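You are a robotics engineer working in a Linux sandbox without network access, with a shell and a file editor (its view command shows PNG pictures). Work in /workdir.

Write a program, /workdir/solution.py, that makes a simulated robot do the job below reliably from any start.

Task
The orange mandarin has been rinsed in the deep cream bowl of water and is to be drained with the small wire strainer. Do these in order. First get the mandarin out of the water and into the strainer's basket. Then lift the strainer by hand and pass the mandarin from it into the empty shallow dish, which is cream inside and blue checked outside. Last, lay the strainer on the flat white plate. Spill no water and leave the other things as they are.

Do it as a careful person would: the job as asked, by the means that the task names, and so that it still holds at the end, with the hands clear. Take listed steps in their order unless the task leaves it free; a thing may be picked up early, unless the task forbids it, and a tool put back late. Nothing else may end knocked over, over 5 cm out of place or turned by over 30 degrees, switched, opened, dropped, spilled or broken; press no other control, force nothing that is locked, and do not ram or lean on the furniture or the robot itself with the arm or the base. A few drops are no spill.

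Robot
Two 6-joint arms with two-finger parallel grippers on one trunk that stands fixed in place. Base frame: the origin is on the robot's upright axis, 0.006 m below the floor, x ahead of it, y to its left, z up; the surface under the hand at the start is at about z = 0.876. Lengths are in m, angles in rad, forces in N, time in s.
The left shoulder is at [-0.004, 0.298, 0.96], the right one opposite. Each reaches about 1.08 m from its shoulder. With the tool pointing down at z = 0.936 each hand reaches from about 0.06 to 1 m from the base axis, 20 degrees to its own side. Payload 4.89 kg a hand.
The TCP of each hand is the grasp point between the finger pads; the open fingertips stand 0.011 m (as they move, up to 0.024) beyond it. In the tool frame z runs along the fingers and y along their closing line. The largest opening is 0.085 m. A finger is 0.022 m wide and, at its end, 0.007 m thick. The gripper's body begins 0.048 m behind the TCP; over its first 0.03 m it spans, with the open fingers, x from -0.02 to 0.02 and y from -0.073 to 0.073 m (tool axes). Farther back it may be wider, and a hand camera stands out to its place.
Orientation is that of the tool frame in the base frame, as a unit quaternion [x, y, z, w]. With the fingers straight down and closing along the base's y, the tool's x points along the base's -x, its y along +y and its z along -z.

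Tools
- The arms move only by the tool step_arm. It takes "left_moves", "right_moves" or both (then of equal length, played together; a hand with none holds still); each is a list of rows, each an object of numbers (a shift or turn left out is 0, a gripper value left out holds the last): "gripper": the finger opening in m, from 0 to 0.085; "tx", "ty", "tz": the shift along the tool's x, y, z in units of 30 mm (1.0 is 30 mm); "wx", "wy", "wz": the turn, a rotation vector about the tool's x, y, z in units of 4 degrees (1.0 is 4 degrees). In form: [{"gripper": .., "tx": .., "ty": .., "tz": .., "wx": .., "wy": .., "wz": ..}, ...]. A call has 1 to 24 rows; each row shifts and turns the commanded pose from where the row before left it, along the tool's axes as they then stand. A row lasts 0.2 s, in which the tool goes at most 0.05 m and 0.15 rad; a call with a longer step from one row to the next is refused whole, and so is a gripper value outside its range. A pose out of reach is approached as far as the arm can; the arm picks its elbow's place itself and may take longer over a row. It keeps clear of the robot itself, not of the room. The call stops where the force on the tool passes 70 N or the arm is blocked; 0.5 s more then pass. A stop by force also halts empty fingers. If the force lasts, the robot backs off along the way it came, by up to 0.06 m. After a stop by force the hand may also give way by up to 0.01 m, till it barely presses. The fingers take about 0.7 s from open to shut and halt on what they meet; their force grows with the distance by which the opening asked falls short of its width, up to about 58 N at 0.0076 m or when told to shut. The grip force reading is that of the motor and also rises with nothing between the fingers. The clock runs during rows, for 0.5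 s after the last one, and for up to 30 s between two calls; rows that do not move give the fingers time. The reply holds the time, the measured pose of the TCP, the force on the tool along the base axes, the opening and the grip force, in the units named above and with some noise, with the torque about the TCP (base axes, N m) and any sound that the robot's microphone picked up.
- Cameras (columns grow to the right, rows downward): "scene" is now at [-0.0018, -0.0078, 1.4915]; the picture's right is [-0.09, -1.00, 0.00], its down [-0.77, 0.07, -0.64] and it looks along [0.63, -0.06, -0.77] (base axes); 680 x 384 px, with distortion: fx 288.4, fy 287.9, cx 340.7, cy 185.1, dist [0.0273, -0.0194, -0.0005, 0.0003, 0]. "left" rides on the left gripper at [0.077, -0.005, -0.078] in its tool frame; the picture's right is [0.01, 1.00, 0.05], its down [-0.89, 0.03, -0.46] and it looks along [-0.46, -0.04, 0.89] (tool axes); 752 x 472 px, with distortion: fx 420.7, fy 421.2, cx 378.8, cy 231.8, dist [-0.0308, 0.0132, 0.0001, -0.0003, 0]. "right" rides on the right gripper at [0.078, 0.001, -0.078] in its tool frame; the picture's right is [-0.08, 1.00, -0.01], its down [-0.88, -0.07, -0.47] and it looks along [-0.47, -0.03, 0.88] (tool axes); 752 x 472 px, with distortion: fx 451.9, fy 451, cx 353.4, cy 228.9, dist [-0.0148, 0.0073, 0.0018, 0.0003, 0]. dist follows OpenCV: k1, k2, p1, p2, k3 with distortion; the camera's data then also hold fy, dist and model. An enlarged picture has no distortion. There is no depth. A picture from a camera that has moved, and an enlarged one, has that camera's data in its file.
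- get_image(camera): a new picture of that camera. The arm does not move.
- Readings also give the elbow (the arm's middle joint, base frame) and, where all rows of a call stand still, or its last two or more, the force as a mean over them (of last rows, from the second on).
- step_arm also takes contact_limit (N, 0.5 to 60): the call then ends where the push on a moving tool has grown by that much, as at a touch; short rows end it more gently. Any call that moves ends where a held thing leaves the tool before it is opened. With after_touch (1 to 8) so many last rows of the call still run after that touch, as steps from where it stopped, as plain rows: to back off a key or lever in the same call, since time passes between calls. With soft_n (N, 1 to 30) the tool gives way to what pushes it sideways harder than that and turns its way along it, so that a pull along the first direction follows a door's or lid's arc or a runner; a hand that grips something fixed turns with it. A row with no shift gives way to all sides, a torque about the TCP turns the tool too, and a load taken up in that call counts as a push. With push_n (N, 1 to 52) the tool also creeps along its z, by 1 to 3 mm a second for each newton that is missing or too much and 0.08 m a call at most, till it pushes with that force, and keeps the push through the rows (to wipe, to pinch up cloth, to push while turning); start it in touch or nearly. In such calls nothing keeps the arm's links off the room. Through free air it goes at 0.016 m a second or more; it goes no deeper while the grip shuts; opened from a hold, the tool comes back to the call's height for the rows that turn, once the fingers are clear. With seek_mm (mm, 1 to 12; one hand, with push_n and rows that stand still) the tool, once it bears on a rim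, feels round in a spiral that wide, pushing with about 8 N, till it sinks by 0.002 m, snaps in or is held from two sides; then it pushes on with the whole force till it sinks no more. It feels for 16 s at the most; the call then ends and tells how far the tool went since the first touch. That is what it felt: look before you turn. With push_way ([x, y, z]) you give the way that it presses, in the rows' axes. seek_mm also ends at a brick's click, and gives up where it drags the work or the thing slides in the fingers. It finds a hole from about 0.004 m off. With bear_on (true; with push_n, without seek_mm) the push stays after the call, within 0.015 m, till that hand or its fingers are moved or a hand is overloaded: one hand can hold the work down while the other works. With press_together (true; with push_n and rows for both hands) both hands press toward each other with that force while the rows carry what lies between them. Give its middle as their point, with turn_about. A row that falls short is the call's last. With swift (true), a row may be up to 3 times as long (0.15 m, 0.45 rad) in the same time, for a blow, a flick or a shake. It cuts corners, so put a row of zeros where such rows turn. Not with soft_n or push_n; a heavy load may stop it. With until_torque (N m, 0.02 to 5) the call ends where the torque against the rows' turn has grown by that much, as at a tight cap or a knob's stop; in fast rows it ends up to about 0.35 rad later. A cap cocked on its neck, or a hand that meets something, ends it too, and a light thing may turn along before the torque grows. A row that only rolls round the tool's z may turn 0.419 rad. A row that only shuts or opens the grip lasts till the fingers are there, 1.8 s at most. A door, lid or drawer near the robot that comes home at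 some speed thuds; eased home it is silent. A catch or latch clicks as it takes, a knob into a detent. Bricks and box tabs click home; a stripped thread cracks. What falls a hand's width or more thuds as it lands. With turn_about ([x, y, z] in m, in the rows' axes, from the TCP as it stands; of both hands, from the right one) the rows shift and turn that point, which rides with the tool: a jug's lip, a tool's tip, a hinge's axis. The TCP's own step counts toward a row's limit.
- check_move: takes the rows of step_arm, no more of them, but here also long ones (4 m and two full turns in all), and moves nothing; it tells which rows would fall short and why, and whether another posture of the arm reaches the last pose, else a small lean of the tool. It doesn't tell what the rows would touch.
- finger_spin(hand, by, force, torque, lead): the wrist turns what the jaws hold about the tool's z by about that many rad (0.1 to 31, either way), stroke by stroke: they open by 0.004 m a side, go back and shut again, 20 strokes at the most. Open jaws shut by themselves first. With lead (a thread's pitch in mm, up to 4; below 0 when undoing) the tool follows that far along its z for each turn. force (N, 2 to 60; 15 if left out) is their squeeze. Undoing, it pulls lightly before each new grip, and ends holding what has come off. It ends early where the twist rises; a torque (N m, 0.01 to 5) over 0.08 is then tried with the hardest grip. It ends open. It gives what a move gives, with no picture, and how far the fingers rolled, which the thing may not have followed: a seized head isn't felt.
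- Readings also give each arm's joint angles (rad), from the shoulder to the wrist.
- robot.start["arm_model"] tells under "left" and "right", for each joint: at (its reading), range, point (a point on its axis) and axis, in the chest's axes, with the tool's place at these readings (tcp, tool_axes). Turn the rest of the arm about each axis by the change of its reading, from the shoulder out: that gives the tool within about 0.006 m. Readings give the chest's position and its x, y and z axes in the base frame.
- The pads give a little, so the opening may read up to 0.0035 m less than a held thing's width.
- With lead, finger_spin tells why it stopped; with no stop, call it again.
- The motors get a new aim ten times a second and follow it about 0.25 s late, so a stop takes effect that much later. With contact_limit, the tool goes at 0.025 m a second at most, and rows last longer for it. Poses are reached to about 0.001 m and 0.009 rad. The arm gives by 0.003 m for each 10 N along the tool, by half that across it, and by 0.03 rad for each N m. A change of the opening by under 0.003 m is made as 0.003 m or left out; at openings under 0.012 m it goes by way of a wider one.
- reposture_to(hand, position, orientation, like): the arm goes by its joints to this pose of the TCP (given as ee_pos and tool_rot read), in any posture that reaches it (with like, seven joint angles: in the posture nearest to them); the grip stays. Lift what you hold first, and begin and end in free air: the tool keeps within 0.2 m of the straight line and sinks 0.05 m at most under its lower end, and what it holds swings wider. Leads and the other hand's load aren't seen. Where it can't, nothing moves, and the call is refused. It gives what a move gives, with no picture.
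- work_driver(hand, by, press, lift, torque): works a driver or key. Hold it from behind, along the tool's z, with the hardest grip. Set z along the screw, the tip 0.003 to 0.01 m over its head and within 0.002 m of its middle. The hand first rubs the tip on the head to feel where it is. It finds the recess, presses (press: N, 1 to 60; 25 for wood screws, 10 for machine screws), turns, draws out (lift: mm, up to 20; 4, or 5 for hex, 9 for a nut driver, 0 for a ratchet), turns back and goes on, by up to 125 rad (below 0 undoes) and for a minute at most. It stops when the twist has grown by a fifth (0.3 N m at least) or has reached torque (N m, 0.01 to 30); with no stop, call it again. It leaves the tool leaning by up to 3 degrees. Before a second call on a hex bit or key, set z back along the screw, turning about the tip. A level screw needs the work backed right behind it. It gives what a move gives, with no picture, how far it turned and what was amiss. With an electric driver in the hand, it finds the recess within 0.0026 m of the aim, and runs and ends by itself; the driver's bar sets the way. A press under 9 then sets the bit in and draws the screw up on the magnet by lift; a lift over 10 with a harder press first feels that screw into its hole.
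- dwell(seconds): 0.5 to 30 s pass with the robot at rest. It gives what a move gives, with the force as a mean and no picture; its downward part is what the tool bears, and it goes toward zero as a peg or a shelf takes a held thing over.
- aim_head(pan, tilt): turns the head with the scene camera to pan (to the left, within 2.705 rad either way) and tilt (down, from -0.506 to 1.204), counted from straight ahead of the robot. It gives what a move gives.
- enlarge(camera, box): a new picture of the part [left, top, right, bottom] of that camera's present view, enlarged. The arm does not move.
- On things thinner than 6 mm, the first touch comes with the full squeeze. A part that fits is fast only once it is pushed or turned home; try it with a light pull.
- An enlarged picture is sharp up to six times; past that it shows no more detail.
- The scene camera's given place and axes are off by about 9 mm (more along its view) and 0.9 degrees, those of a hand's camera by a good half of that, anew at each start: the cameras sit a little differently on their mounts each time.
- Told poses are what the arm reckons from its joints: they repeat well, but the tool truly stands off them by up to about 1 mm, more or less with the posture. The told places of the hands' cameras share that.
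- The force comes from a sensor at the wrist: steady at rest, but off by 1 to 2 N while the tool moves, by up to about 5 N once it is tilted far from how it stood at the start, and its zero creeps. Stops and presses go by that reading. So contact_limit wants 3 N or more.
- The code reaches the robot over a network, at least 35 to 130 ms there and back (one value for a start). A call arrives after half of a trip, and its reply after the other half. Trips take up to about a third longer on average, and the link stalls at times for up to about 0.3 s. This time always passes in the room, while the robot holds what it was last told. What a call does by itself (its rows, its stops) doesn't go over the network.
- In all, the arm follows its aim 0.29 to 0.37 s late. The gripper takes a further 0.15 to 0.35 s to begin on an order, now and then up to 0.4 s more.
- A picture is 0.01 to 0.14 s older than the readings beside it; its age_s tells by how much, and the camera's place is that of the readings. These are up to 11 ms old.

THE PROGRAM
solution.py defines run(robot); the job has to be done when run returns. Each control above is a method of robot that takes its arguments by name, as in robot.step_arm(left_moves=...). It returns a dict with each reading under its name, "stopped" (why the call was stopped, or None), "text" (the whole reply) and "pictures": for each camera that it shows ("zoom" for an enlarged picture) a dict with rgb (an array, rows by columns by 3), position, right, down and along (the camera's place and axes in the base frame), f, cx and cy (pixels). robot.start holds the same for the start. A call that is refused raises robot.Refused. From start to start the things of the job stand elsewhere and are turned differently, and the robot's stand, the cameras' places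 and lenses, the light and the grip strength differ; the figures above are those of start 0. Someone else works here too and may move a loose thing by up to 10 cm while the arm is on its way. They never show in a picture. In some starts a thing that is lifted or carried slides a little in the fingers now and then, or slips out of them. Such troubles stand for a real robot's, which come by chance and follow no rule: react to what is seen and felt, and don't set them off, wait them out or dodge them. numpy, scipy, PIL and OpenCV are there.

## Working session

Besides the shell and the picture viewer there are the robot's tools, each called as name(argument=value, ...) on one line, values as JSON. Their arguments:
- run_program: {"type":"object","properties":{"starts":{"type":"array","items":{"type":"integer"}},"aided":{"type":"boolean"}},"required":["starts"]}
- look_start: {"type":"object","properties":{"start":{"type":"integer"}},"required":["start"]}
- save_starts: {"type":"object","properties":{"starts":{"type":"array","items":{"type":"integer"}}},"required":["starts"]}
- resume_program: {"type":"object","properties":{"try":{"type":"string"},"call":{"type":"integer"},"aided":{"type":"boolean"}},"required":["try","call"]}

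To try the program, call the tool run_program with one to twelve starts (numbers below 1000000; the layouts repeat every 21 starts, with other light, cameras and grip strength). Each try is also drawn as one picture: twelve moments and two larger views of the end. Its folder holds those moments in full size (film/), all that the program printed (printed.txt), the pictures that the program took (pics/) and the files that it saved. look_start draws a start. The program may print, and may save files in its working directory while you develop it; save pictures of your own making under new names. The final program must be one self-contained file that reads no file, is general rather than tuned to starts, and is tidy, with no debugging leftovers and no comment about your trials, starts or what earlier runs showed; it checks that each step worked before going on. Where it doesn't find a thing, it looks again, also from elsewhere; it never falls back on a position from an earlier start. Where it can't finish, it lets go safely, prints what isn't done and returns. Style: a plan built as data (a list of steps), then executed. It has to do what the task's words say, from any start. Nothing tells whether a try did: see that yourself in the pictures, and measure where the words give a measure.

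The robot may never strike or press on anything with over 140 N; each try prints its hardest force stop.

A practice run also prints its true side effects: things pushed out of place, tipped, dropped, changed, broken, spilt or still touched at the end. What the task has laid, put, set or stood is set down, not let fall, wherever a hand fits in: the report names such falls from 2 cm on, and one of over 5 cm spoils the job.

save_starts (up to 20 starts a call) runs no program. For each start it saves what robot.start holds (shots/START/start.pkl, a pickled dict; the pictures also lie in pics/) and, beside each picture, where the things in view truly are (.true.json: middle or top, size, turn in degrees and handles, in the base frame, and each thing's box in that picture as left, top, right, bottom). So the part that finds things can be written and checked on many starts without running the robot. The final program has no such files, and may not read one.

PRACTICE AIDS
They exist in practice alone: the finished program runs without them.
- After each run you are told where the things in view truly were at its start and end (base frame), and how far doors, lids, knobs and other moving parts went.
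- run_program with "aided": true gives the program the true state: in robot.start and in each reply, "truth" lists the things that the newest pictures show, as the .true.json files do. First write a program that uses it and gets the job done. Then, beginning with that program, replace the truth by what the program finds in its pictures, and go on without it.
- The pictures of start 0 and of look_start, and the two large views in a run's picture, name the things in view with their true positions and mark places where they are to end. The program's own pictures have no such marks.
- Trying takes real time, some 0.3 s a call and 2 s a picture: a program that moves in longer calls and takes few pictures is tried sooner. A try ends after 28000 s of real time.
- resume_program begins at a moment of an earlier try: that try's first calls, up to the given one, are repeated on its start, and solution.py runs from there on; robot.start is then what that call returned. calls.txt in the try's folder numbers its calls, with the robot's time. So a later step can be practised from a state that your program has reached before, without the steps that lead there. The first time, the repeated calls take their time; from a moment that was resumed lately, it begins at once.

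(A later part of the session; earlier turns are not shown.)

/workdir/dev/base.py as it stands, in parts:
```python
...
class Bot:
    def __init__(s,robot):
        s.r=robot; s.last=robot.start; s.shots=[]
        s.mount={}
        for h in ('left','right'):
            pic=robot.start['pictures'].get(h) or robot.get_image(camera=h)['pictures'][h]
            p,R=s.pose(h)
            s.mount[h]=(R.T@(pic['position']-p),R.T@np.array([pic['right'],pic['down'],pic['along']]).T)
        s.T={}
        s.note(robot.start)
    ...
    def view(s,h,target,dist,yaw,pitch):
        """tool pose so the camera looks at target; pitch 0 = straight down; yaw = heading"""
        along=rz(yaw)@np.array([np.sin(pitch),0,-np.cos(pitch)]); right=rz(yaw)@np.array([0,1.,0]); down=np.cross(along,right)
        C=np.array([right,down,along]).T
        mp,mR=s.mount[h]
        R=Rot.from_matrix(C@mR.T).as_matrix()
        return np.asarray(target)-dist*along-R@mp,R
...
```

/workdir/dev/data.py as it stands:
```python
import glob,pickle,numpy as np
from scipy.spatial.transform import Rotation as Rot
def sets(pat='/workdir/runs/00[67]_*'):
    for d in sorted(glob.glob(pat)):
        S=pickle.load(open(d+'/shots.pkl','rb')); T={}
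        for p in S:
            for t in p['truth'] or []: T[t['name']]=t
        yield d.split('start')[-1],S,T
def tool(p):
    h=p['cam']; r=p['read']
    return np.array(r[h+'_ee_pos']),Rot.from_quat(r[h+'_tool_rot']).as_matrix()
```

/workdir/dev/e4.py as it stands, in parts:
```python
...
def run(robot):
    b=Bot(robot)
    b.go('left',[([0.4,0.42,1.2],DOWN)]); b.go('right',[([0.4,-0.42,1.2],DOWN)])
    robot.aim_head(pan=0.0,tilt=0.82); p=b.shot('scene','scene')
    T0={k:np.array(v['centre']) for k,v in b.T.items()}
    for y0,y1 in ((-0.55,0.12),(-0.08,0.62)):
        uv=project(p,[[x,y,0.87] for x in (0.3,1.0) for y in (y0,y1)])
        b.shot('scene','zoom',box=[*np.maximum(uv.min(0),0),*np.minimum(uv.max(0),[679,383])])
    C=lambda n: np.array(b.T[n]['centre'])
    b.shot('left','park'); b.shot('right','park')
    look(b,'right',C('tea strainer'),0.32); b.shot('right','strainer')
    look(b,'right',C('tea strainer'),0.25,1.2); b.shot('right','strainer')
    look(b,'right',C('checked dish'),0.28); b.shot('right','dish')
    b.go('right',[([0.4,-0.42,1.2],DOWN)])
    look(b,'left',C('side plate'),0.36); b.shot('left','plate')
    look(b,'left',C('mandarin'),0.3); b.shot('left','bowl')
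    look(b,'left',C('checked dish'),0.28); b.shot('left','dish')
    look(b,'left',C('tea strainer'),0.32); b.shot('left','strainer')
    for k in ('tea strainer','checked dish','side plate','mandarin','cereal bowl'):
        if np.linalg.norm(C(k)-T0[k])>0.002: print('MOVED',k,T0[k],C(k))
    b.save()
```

View /tmp/a.png

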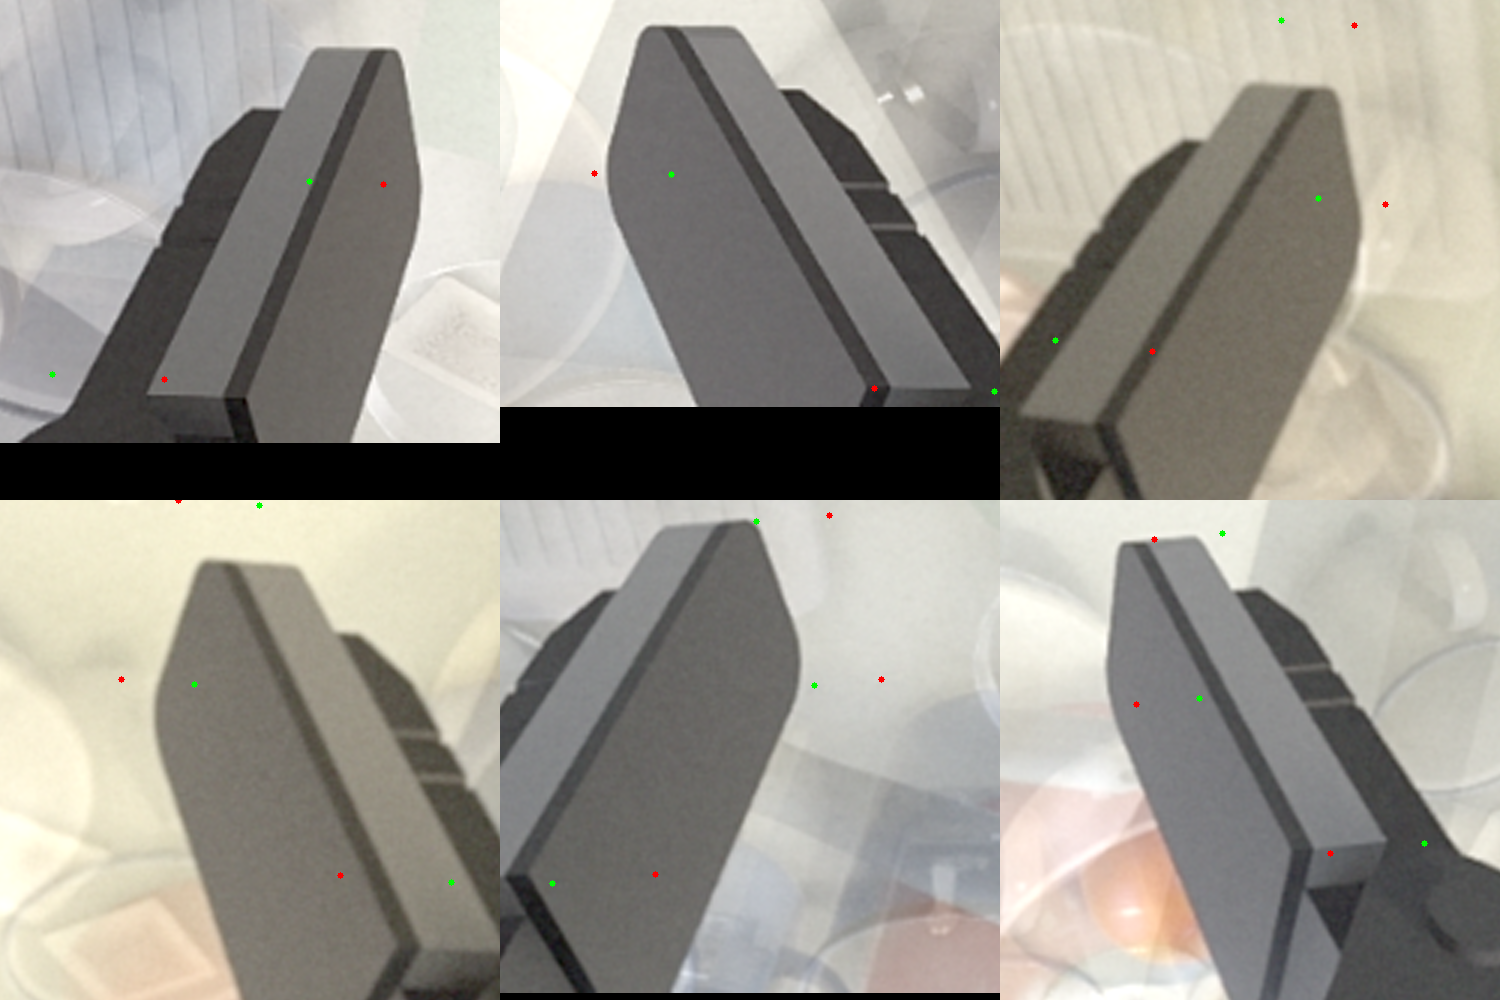

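```bash
cd /workdir/dev; cat > p1_geom.py <<'E'
import itertools
from collections import namedtuple

import cv2
import numpy as np
from scipy import ndimage
from scipy.optimize import least_squares
from scipy.spatial.transform import Rotation

X, Y, Z = np.eye(3)
DEG = np.pi / 180
HANDS = ("left", "right")


# ---------------------------------------------------------------- geometry
# Poses are 4 x 4 matrices; lengths are in m and angles in rad.

def unit(v):
    return v / (np.linalg.norm(v, axis=-1, keepdims=True) + 1e-12)


def wrap(angle):
    return (angle + np.pi) % (2 * np.pi) - np.pi


def make_pose(position=(0, 0, 0), rotation=None):
    pose = np.eye(4)
    pose[:3, 3] = position
    if rotation is not None:
        pose[:3, :3] = rotation
    return pose


def shift(x=0.0, y=0.0, z=0.0):
    return make_pose((x, y, z))


def turn(rotvec):
    return make_pose(rotation=cv2.Rodrigues(np.asarray(rotvec, float))[0])


def inverse(pose):
    back = pose[:3, :3].T
    return make_pose(-back @ pose[:3, 3], back)


def place(pose):
    return pose[:3, 3]


def heading(pose):
    return np.arctan2(pose[1, 0], pose[0, 0])


def transform(pose, points):
    return np.asarray(points) @ pose[:3, :3].T + pose[:3, 3]


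def turn_between(a, b):
    """Rotation vector from pose a to pose b, in the axes of a."""
    return Rotation.from_matrix(a[:3, :3].T @ b[:3, :3]).as_rotvec()


def apart(a, b):
    """Horizontal distance between two points."""
    return float(np.hypot(a[0] - b[0], a[1] - b[1]))


def glide(a, b, stride, swing):
    """Evenly spaced poses on the straight way from a (left out) to b."""
    way, spin = place(b) - place(a), turn_between(a, b)
    n = int(max(np.linalg.norm(way) / stride, np.linalg.norm(spin) / swing)) + 1
    return [shift(*way * i / n) @ a @ turn(spin * i / n) for i in range(1, n + 1)]


E
cat > p2_shapes.py <<'E'
# ---------------------------------------------------------------- shapes
# An outline is an array of short strokes (n x 2 x 3) in the thing's own frame.

def polyline(corners, spacing):
    strokes = []
    for a, b in zip(corners, corners[1:]):
        n = max(1, round(np.linalg.norm(np.subtract(b, a)) / spacing))
        points = np.linspace(a, b, n + 1)
        strokes += zip(points, points[1:])
    return np.array(strokes)


def circle(radius, n=48):
    angles = np.linspace(0, 2 * np.pi, n + 1)
    return polyline(radius * np.stack([np.cos(angles), np.sin(angles), 0 * angles], 1), 1.0)


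def mirrored(*parts):
    half = np.concatenate(parts)
    return np.concatenate([half, half * [1, -1, 1]])


OPEN_FINGERS = mirrored(*(polyline(edge, 0.0015) for edge in (
    [(-0.007, 0.0426, 0.011), (0.007, 0.0426, 0.011)],
    [(-0.011, 0.0426, 0.006), (-0.011, 0.0426, -0.016)],
    [(0.010, 0.0434, 0.010), (0.010, 0.0494, 0.010)],
    [(0.011, 0.0501, 0.007), (0.011, 0.0501, 0.001)])))

# The strainer's frame lies in the middle of its rim: z out of the basket, the handle along -x.
BASKET_RADIUS = 0.031
STRAINER_RIM = circle(BASKET_RADIUS, 36)
STRAINER = np.concatenate([STRAINER_RIM, mirrored(
    polyline([(-0.033, 0.009, -0.002), (-0.050, 0.0055, -0.002), (-0.138, 0.007, -0.002),
              (-0.142, 0.004, -0.002), (-0.143, 0, -0.002)], 0.005),
    polyline([(0.034, 0.007, -0.002), (0.041, 0.0065, -0.002), (0.044, 0.004, -0.002), (0.044, 0, -0.002)], 0.005))])
STRAINER_LYING = shift(z=0.036) @ turn(-13.7 * DEG * Y)


E
cat > p3_view.py <<'E'
# ---------------------------------------------------------------- pictures

class View:
    """A picture with its camera."""

    def __init__(self, picture, correction=None):
        self.rgb = np.asarray(picture["rgb"], np.float32)
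        axes = Rotation.from_matrix(np.array([picture[k] for k in ("right", "down", "along")]).T)
        self.camera = make_pose(picture["position"], axes.as_matrix())
        if correction is not None:
            self.camera = correction @ self.camera
        self.focal = np.array([picture["f"], picture.get("fy", picture["f"])])
        self.centre = np.array([picture["cx"], picture["cy"]])
        self.dist = np.array(picture.get("dist", np.zeros(5)), float)
        tone = cv2.GaussianBlur(np.log(self.rgb + 0.3 * np.median(self.rgb) + 5), (0, 0), 0.9)
        gx, gy = cv2.Sobel(tone, -1, 1, 0), cv2.Sobel(tone, -1, 0, 1)
        power = (gx * gx + gy * gy).sum(2) + 1e-9
        # Edge contrast in units of the picture's grain, and edge direction as a doubled angle.
        self.contrast = np.sqrt(power) / max(float(np.sqrt(np.median(power))), 0.02)
        self.direction = np.dstack([(gx * gx - gy * gy).sum(2), 2 * (gx * gy).sum(2)]) / power[..., None]

    def project(self, points):
        local = transform(inverse(self.camera), points)
        depth = np.maximum(local[..., 2], 1e-3)
        x, y = local[..., 0] / depth, local[..., 1] / depth
        k1, k2, p1, p2, k3 = self.dist
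        r2 = np.minimum(x * x + y * y, 2.5)
        gain = 1 + r2 * (k1 + r2 * (k2 + r2 * k3))
        return np.stack([x * gain + 2 * p1 * x * y + p2 * (r2 + 2 * x * x),
                         y * gain + 2 * p2 * x * y + p1 * (r2 + 2 * y * y)], -1) * self.focal + self.centre

    def rays(self, pixels):
        bent = ((np.asarray(pixels, float) - self.centre) / self.focal).reshape(-1, 1, 2)
        flat = cv2.undistortPoints(bent, np.eye(3), self.dist)[:, 0]
        return unit(np.column_stack([flat, np.ones(len(flat))])) @ self.camera[:3, :3].T

    def pixels_per_metre(self, point):
        return self.focal[0] / max(transform(inverse(self.camera), point)[2], 0.05)

    def shows(self, pixels, margin=3):
        size = np.array(self.rgb.shape[1::-1])
        return ((pixels >= margin) & (pixels < size - margin)).all(-1)

    def sample(self, image, pixels):
        """Values of an image at pixels (... x n x 2); zero outside the picture."""
        grid = pixels.reshape(-1, pixels.shape[-2], 2).astype(np.float32)
        values = [cv2.remap(image, grid[i:i + 30000], None, cv2.INTER_LINEAR) for i in range(0, len(grid), 30000)]
        return np.concatenate(values).reshape(pixels.shape[:-1] + image.shape[2:])

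    def edges(self, blur, levelled):
        """Field of oriented edges; levelled, every clear edge counts the same."""
        weight = self.contrast ** 2 / (self.contrast ** 2 + 12) if levelled else self.contrast
        return cv2.GaussianBlur(self.direction * weight[..., None], (0, 0), max(blur, 0.3))

    def strokes(self, outline):
        """Middles and normals, in the picture, of an outline's strokes."""
        ends = self.project(outline)
        along = unit(ends[..., 1, :] - ends[..., 0, :])
        return ends.mean(-2), along[..., ::-1] * [1, -1]

    def response(self, field, pixels, normals):
        value = self.sample(field, pixels)
        nx, ny = normals[..., 0], normals[..., 1]
        return value[..., 0] * (nx * nx - ny * ny) + value[..., 1] * 2 * nx * ny


Fit = namedtuple("Fit", "pose scale support")


def fit_outline(view, outline, guess, spread, reach=0.006, width=0.001):
    """Pull an outline onto the picture's edges.

    spread tells how far the guess may be off: shift (3) and turn (3) in its own axes, and scale.
    The result's support is the share of the visible strokes that then lie on an edge.
    """
    spread = np.array(spread, float)
    zoom = view.pixels_per_metre(place(guess))
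    field = view.edges(width * zoom, levelled=False)
    slack = max(1.0, 0.8 * width * zoom)

    def posed(x):
        d = x * spread
        return guess @ shift(*d[:3]) @ turn(d[3:6]), 1 + d[6]

    def strokes(x):
        pose, scale = posed(x)
        return view.strokes(transform(pose, outline * scale))

    def nearest_edges(x, span):
        middles, normals = strokes(x)
        offsets = np.linspace(-1, 1, 41) * max(span * zoom, 3 * slack)
        profile = view.response(field, middles[:, None] + offsets[:, None] * normals[:, None], normals[:, None])
        crest = (profile[:, 1:-1] >= profile[:, :-2]) & (profile[:, 1:-1] > profile[:, 2:])
        profile = np.maximum(profile[:, 1:-1] * crest, 0)
        best = (np.sqrt(profile) * np.exp(-(offsets[1:-1] / offsets[-1]) ** 2)).argmax(1)
        weight = np.clip((profile[np.arange(len(best)), best] - 1.0) / 2.0, 0, 1) * view.shows(middles)
        return middles, normals, offsets[best + 1], weight

    x = np.zeros(7)
    for span in (reach, reach * 0.6, reach * 0.35, reach * 0.2):
        middles, normals, gaps, weight = nearest_edges(x, span)

        def misfit(trial):
            miss = (((strokes(trial)[0] - middles) * normals).sum(1) - gaps) / max(slack, 0.25 * span * zoom)
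            return np.concatenate([weight * np.sign(miss) * np.sqrt(np.log1p(4 * miss * miss)), trial])

        x = least_squares(misfit, x, max_nfev=15).x
    middles, _, gaps, weight = nearest_edges(x, 0.0)
    shown = max(view.shows(middles).sum(), len(outline) / 4)
    return Fit(*posed(x), float((weight * (np.abs(gaps) < 1.6 * slack)).sum() / shown))


def mounting_error(view, tool):
    """Correction of a hand camera's told pose, in the tool's frame, from where it sees the open fingers."""
    span = np.arange(-0.012, 0.0121, 0.001)
    shifts = np.array(list(itertools.product(span, span, span[::2])))
    middles, normals = view.strokes(transform(tool, OPEN_FINGERS + shifts[:, None, None]))
    scores = view.response(view.edges(2.0, levelled=True), middles, normals).mean(1)
    best = shifts[scores.argmax()]
    fit = fit_outline(view, OPEN_FINGERS, tool @ shift(*best), (0.005,) * 3 + (0.3 * DEG,) * 3 + (0,), 0.0015, 0.0001)
    return inverse(fit.pose) @ tool, fit.support


E
cat p1_geom.py p2_shapes.py p3_view.py > V.py
cat > f2.py <<'E'
from data import *; from V import *; import time
np.set_printoptions(precision=1,suppress=True,linewidth=200)
def tstr(T):
    s=T['tea strainer']; c=s['centre']
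    return shift(c[0],c[1],s['foot_top_z'][0])@turn(s['yaw']*DEG*Z)@shift(0.048)@STRAINER_LYING
if __name__=='__main__':
  A=[];E=[]
  for n,S,T in sets():
    for h in ('left','right'):
        P=[p for p in S if p['cam']==h]; r=[]
        for p in P:
            t=make_pose(*tool(p)); c,s=mounting_error(View(p),t); r.append([*place(c)*1e3,*turn_between(np.eye(4),c)/DEG,s*10])
        r=np.array(r); m=np.median(r,0); A.append(m)
        c=shift(*m[:3]/1e3)@turn(m[3:6]*DEG); o=[]
        for p in P:
            if p['tag']=='strainer':
                t=make_pose(*tool(p)); v=View(p,t@c@inverse(t)); g=tstr(T)
                f=fit_outline(v,STRAINER,g,(.02,.02,.02,.1,.1,.2,0))
                e=[*(turn(-heading(g)*Z)[:3,:3]@(place(f.pose)-place(g)))*1e3,*turn_between(g,f.pose)/DEG,f.support*10]; E.append(e); o.append(np.array(e))
        print(n,h[0],m,np.abs(r-m).max(0)[[0,1,2,6]],o[0])
  print(np.mean(A,0),np.std(A,0)); print(np.mean(E,0),np.std(E,0))
E
time python3 f2.py
```

```text
21 l [-2.4  8.6  6.9  0.1  0.  -0.1  8.1] [5.5 3.7 6.6 0.4] [10.3  6.1 22.7  1.6 -3.6  0.4  8.3]
21 r [ 6.4 -2.5 -3.4 -0.3  0.1  0.3  7.4] [5.  1.8 5.4 0.9] [ -7.2   5.8  17.3 -10.   -6.1   1.4   9.2]
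22 l [-2.9 -2.1 -7.7  0.2  0.1  0.   7.4] [0.2 0.3 0.5 0.4] [10.2  4.2 23.9  0.2 -3.2  0.8  8.8]
22 r [-6.2 -2.5  4.8 -0.2  0.1  0.6  7.7] [0.5 0.3 0.1 0.7] [-8.   7.2 16.3 -8.9 -5.8  2.   9. ]
23 l [ 2.5 -3.5 -1.9  0.1  0.1  0.   8. ] [5.3 2.6 7.  1.1] [-1.   4.5  4.4 -9.3  0.1  1.3  7.6]
23 r [-2.1 -4.4  6.4 -0.1  0.1  0.4  7.5] [0.3 0.5 0.4 0.2] [-14.5   2.9  28.7   3.8   5.1  -0.2   7.7]
24 l [ 1.6  1.3 -0.1 -0.2 -0.1  0.2  7.5] [1.2 0.4 0.2 1.2] [-0.3 -4.5  5.9  6.8 -1.3 -1.4  8. ]
24 r [-1.1 -0.5  6.2 -0.4  0.1  0.4  7.5] [0.5 0.4 0.3 0.5] [ 1.9  1.5 30.2 -1.  -5.3 -0.4  8. ]
25 l [-0.8 -1.1  5.8  0.   0.   0.   7.5] [1.  0.5 0.2 1.4] [ 6.4 -8.9 23.5  5.2 -3.4 -2.2  8.6]
25 r [-0.5 -3.3 10.5 -0.   0.   0.   6.8] [3.9 2.4 3.9 0.8] [-1.1  7.9 24.8 -2.4 -6.3  2.1  8.9]
26 l [-7.4 -2.1  4.7  0.1  0.1  0.   7.5] [0.1 0.4 0.3 0.2] [ 7.5 -7.7 23.8  1.6 -3.5 -2.   7. ]
26 r [-5.8 -2.   2.3 -0.2  0.1 -0.1  7.6] [0.5 0.2 0.3 0.5] [-2.7  5.2 21.3 -5.9 -5.1  1.   9.3]
27 l [ 4.1  3.  -0.5  0.   0.  -0.1  7.4] [5.1 6.1 5.4 2.1] [ 2.4 -7.4 10.2  6.  -0.4 -1.4  7.6]
27 r [-5.4  5.   3.4  0.   0.  -0.2  7.4] [0.5 0.7 0.1 0.2] [ 0.3  2.9 20.7 -2.7 -1.1 -0.9  8.4]
30 l [-1.  -2.5  1.6  0.4  0.1 -0.2  7.2] [5.  2.4 6.  0.6] [ 2.5 -0.9 34.3  9.5 -6.1 -1.   7.9]
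30 r [ 1.2  4.9 -2.  -0.3  0.1  0.   7.3] [0.6 0.4 0.2 0.8] [-4.5  7.1 21.6 -4.8 -5.1  1.1  9.2]
32 l [ 1.  -4.  -6.1 -0.1 -0.  -0.1  7.3] [5.7 2.5 6.1 0.7] [-20.6  -7.5  22.9   1.4   1.1  -0.6   8.4]
32 r [-0.3 -2.5 -3.3  0.4  0.2 -0.4  8. ] [0.2 0.5 0.4 0.4] [-6.  -7.2 25.5  6.7 -6.6 -3.   8.9]
35 l [ 3.8 -1.7 -6.3  0.2  0.  -0.   7.4] [0.7 0.1 0.3 0.7] [-3.  17.2 22.4  3.  -5.2  6.1  7.7]
35 r [-0.2  5.3 -5.7  0.4  0.1 -0.2  7.9] [0.5 0.4 0.4 0.3] [-17.9   5.6  30.3   2.3   5.2  -0.7   7.6]
36 l [-3.5  0.1 -7.  -0.3  0.   0.2  7.5] [0.3 0.2 0.5 0.3] [-8.6 -4.2 14.9  8.9 -8.4 -0.   7.6]
36 r [-0.1  0.2 -0.9  0.4  0.1  0.   8.4] [0.5 0.2 0.4 0.3] [-1.  -4.9 24.6  4.7 -5.2 -0.9  8.8]
40 l [ 0.3 -2.8 -3.8 -0.1  0.1  0.1  7.5] [1.4 0.2 1.1 1.3] [-0.4  5.4 20.5 -2.1 -3.9  1.6  8.5]
40 r [0.9 2.4 0.7 0.  0.1 0.  9. ] [4.2 2.3 5.2 2.4] [-7.6  2.3 14.3 -7.5 -9.5  0.7  8.1]
[-0.7 -0.3  0.2  0.   0.1  0.   7.6] [3.3 3.4 5.  0.2 0.1 0.2 0.4]
[-3.7  1.1 17.7 -0.8 -3.2  0.   8.2] [6.7 5.5 7.8 5.8 3.7 1.6 0.7]
real	0m42.816s
user	0m39.901s
sys	0m2.646s
```

```bash
cd /workdir/dev; cat > f3.py <<'E'
from data import *; from V import *; from f2 import tstr; from mont import mont
ims=[];ims2=[]
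for n,S,T in list(sets())[1:12:4]:
    p=S[6]; t=make_pose(*tool(p)); c,s=mounting_error(View(p),t); v=View(p,t@c@inverse(t))
    k=4
    im=cv2.resize(((v.rgb/255)**.55*255).astype(np.uint8),None,fx=k,fy=k,interpolation=cv2.INTER_CUBIC)
    for uv in v.strokes(transform(t,OPEN_FINGERS))[0]: cv2.circle(im,tuple(((uv+.5)*k).astype(int)),1,(255,0,0),-1)
    c0=(v.project(transform(t,[0,.046,0]))*k).astype(int)
    ims.append(im[c0[1]-250:c0[1]+250,c0[0]-250:c0[0]+250])
    g=tstr(T); xs=np.arange(-.17,.06,.00016); ys=np.arange(-.04,.04,.00016)
    G=np.stack([*np.meshgrid(xs,ys),np.zeros((len(ys),len(xs)))],-1)
    r=v.sample(v.rgb,v.project(transform(g,G))); r=np.clip(r*140/r.mean(),0,255).astype(np.uint8)
    for q in STRAINER.mean(1): cv2.circle(r,(int((q[0]+.17)/.00016),int((q[1]+.04)/.00016)),2,(255,0,0),-1)
    ims2.append(np.pad(r,((0,0),(0,1500-r.shape[1]),(0,0))))
cv2.imwrite('/tmp/a.png',np.vstack([np.hstack(ims)]+ims2[:2])[...,::-1])
E
python3 f3.py
```

```text
Traceback (most recent call last):
  File "/workdir/dev/f3.py", line 15, in <module>
    cv2.imwrite('/tmp/a.png',np.vstack([np.hstack(ims)]+ims2[:2])[...,::-1])
                                        ~~~~~~~~~^^^^^
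ValueError: all the input array dimensions except for the concatenation axis must match exactly, but along dimension 0, the array at index 0 has size 388 and the array at index 1 has size 500
```

View /tmp/a.png

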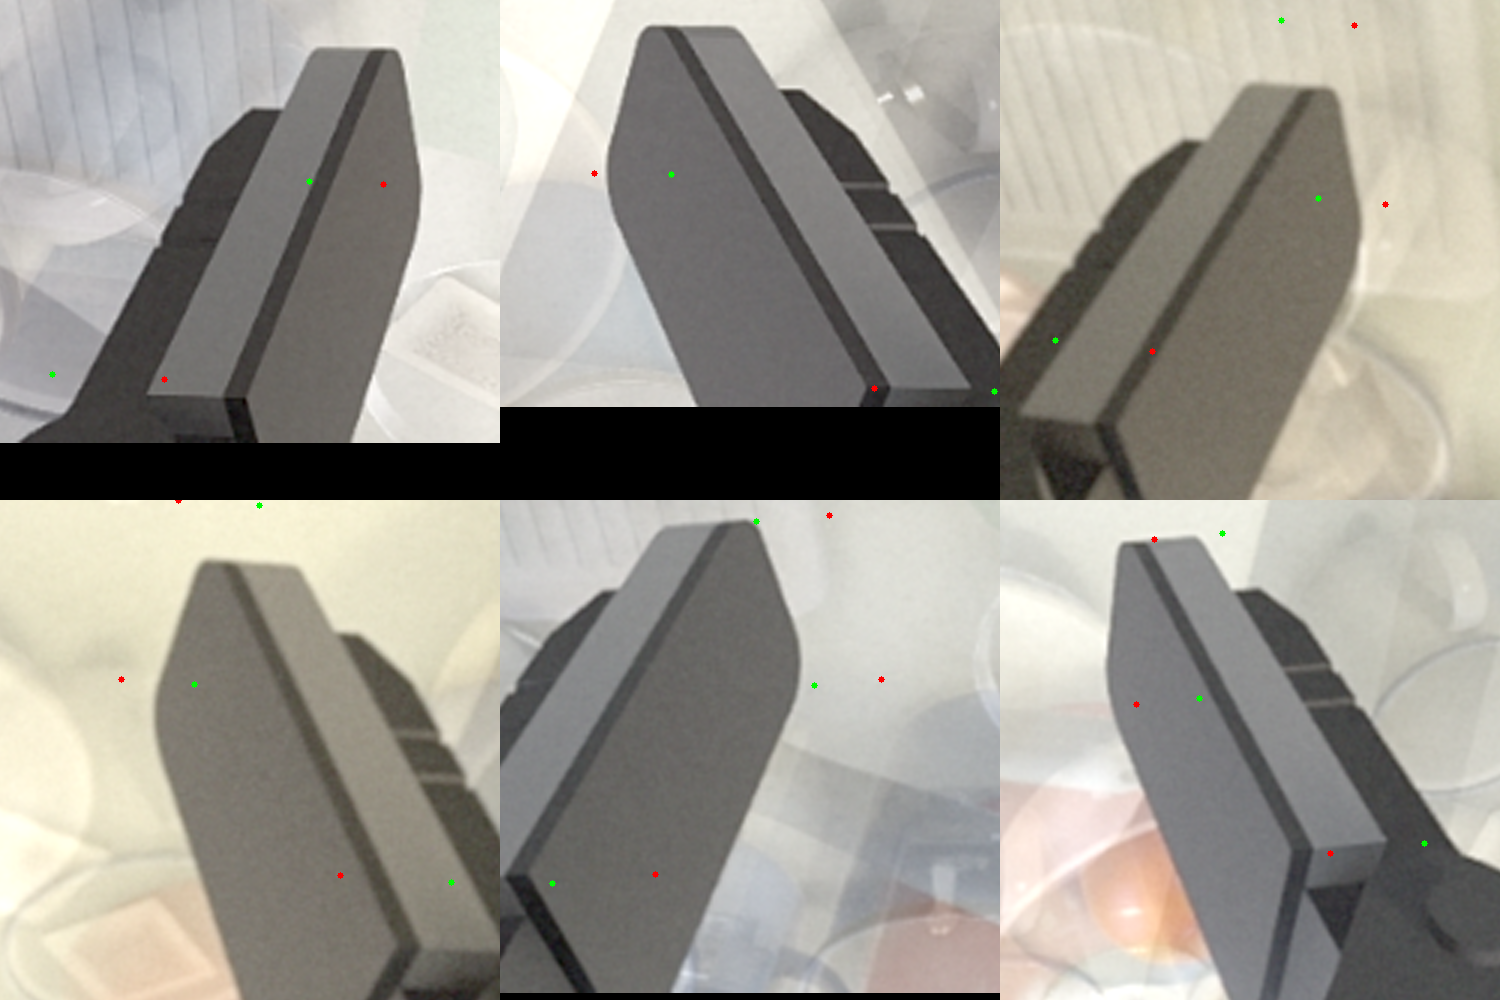

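```bash
cd /workdir/dev; sed -i 's/ims.append(im\[c0/im=np.pad(im,((0,300),(0,300),(0,0))); ims.append(im[c0/' f3.py; python3 f3.py && python3 -c "
import cv2; im=cv2.imread('/tmp/a.png'); cv2.imwrite('/tmp/c.png',im)"
```

```text
(no output)
```

View /tmp/c.png

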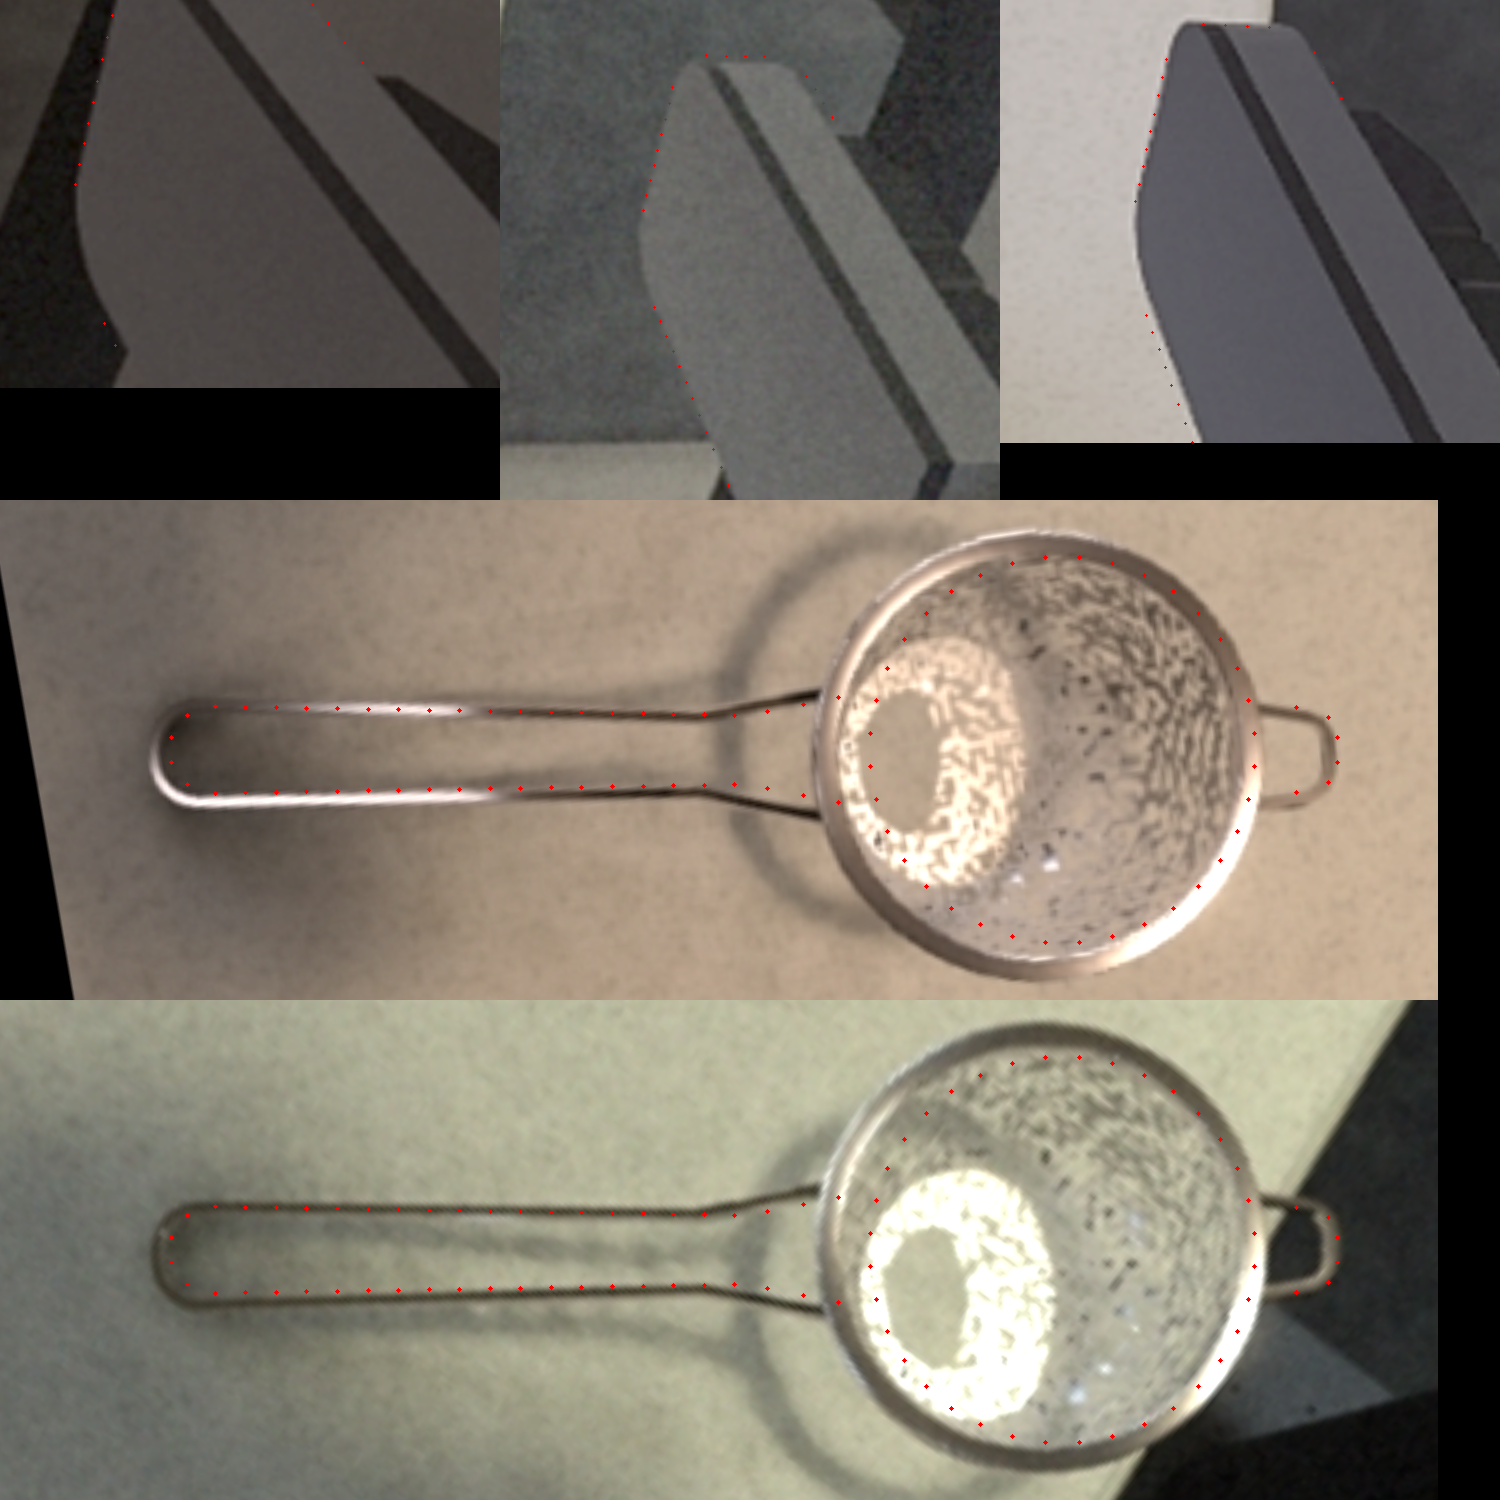

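```bash
cd /workdir/dev; cat > f4.py <<'E'
from data import *; from V import *; import scipy.sparse as sp
np.set_printoptions(precision=2,suppress=True,linewidth=200)
P0=dict(fy=42.6,ftip=11,fx=11,fcx=10,fcz=9.6,fout=50.1,fband=43.9,
 R=33.9,h=36,off=44.5,tilt=13.7,wz=-2,rootx=-37,rooty=9.7,neckx=-54,necky=6,endx=-134,endy=7.7,tipx=-141.3,earx=46,eary=7.3,earz=-2,tipz=-2,
 dR=64.5,dh=30,bR=73.5,bh=67,pR=93.5,ph=19)
K=list(P0)
def pl(c,ns):
    o=[]
    for a,b,n in zip(c,c[1:],ns):
        q=np.linspace(a,b,n+1); o+=list(zip(q,q[1:]))
    return np.array(o)/1e3
def shapes(v):
    class p: pass
    for k,x in zip(K,v): setattr(p,k,x)
    F=mirrored(pl([(-6,p.fy,p.ftip),(6,p.fy,p.ftip)],[6]),pl([(-p.fx,p.fy,5),(-p.fx,p.fy,-16)],[10]),pl([(10,43.4,p.fcz),(10,48.8,p.fcz)],[5]),
      pl([(p.fx,p.fout,6),(p.fx,p.fout,-20)],[10]),pl([(p.fx,p.fy,6),(p.fx,p.fy,-20)],[6]),pl([(p.fx,p.fband,6),(p.fx,p.fband,-20)],[6]))
    S=np.concatenate([circle(p.R/1e3,36),mirrored(pl([(-37,p.rooty,p.wz),(p.neckx,p.necky,p.wz),(-134,p.endy,p.tipz),(p.tipx+2.3,p.endy*.72,p.tipz),(p.tipx,0,p.tipz)],[3,16,1,1]),
      pl([(37,p.eary+.3,p.earz),(p.earx-3,p.eary-.3,p.earz),(p.earx,p.eary-3,p.earz),(p.earx,0,p.earz)],[1,1,1]))])
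    S=transform(shift(p.off/1e3,0,p.h/1e3)@turn(-p.tilt*DEG*Y),S)
    return {'F':F,'tea strainer':S,'checked dish':circle(p.dR/1e3)+[0,0,p.dh/1e3],'cereal bowl':circle(p.bR/1e3)+[0,0,p.bh/1e3],'side plate':circle(p.pR/1e3)+[0,0,p.ph/1e3]}
NM={'strainer':'tea strainer','dish':'checked dish','bowl':'cereal bowl','plate':'side plate'}
obs=[];x0=list(P0.values());sig=[2.]*len(K);mu=list(x0);cams=[]
sig[0]=0.05; sig[2]=0.1
for n,S,T in sets():
    oi=len(x0); x0+=[0]*4; mu+=[0]*4; sig+=[.3,.3,.3,.3]
    for h in HANDS:
        P=[p for p in S if p['cam']==h]; ci=len(x0); cams.append((n,h,ci))
        m=np.median([place(mounting_error(View(p),make_pose(*tool(p)))[0]) for p in P],0)*1e3
        x0+=[*m,0,0,0]; mu+=[0]*6; sig+=[4,4,5,.4,.4,.4]
        for p in P:
            v=View(p); t=make_pose(*tool(p))
            def add(k,g,w,o):
                z=v.pixels_per_metre(place(g)); obs.append(dict(v=v,t=t,k=k,g=g,ci=ci,oi=o,z=z,f=v.edges(w*z,False).astype(np.float16)))
            add('F',t,0.0001,None)
            if p['tag'] in NM:
                o=T[NM[p['tag']]]; add(o['name'],shift(*o['centre'][:2],o['foot_top_z'][0])@turn(o['yaw']*DEG*Z),0.0012,oi if p['tag']=='strainer' else None)
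            v.contrast=v.direction=None; v.rgb=np.broadcast_to(0,v.rgb.shape)
x=np.array(x0,float);mu=np.array(mu,float);sig=np.array(sig)
def st(x,o,sh):
    c=x[o['ci']:o['ci']+6]; c=shift(*c[:3]/1e3)@turn(c[3:]*DEG); g=o['g']
    if o['oi']: d=x[o['oi']:o['oi']+4]; g=g@shift(*d[:3]/1e3)@turn(d[3]*DEG*Z)
    return o['v'].strokes(transform(o['t']@inverse(c)@inverse(o['t'])@g,sh[o['k']]))
for it,span in enumerate([.005,.004,.003,.003,.0025]):
    sh=shapes(x); rows=0; J=[]
    for o in obs:
        m,nr=st(x,o,sh); off=np.linspace(-1,1,81)*span*o['z']*(0.22 if o['k']=='F' else 1); v=o['v']
        pr=v.response(o['f'].astype(np.float32),m[:,None]+off[:,None]*nr[:,None],nr[:,None])
        cr=(pr[:,1:-1]>=pr[:,:-2])&(pr[:,1:-1]>pr[:,2:]); pr=np.maximum(pr[:,1:-1]*cr,0); b=(np.sqrt(pr)*np.exp(-(off[1:-1]/off[-1])**2)).argmax(1)
        o['m']=m+off[b+1][:,None]*nr; o['n']=nr; o['w']=np.clip((pr[np.arange(len(b)),b]-1)/2,0,1)*v.shows(m)*(1 if o['k'] in('F','tea strainer') else .4)
        j=np.zeros(len(x),bool); j[:len(K)]=1; j[o['ci']:o['ci']+6]=1
        if o['oi']: j[o['oi']:o['oi']+4]=1
        J.append(sp.csr_matrix(np.tile(j,(len(m),1))))
    def res(x,split=False):
        sh=shapes(x); r=[((st(x,o,sh)[0]-o['m'])*o['n']).sum(1)*o['w'] for o in obs]
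        if split: return r
        r=np.concatenate(r); return np.concatenate([np.sign(r)*np.sqrt(np.log1p(r*r*2)),(x-mu)/sig])
    x=least_squares(res,x,jac_sparsity=sp.vstack(J+[sp.eye(len(x))]),max_nfev=7,x_scale='jac').x
print({k:round(float(v),2) for k,v in zip(K,x)})
r=res(x,True)
for k in shapes(x): print(k,np.median(np.abs(np.concatenate([a[o['w']>.3]/o['w'][o['w']>.3] for a,o in zip(r,obs) if o['k']==k]))))
C=np.array([x[c:c+6] for _,_,c in cams]); print(C.mean(0),C.std(0),np.abs(C).max(0))
pickle.dump({(n,h):x[c:c+6] for n,h,c in cams},open('cams.pkl','wb'))
E
time python3 f4.py
```

```text
{'fy': 42.7, 'ftip': 10.41, 'fx': 10.94, 'fcx': 10.0, 'fcz': 8.35, 'fout': 49.29, 'fband': 44.2, 'R': 33.72, 'h': 38.46, 'off': 45.5, 'tilt': 14.3, 'wz': -1.73, 'rootx': -37.0, 'rooty': 9.72, 'neckx': -55.76, 'necky': 6.09, 'endx': -134.0, 'endy': 7.96, 'tipx': -142.91, 'earx': 46.51, 'eary': 6.97, 'earz': -4.01, 'tipz': -0.1, 'dR': 66.12, 'dh': 29.99, 'bR': 74.68, 'bh': 65.08, 'pR': 95.0, 'ph': 20.03}
F 0.4409856686989281
tea strainer 0.48011479986398237
checked dish 0.49566955415754277
cereal bowl 0.953947977453299
side plate 0.42857747589702644
[-0.94 -0.38 -0.59 -0.1   0.14 -0.01] [3.15 3.38 5.02 0.27 0.32 0.32] [7.22 8.48 9.64 0.68 0.82 0.73]
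real	1m25.354s
user	1m26.857s
sys	0m2.638s
```

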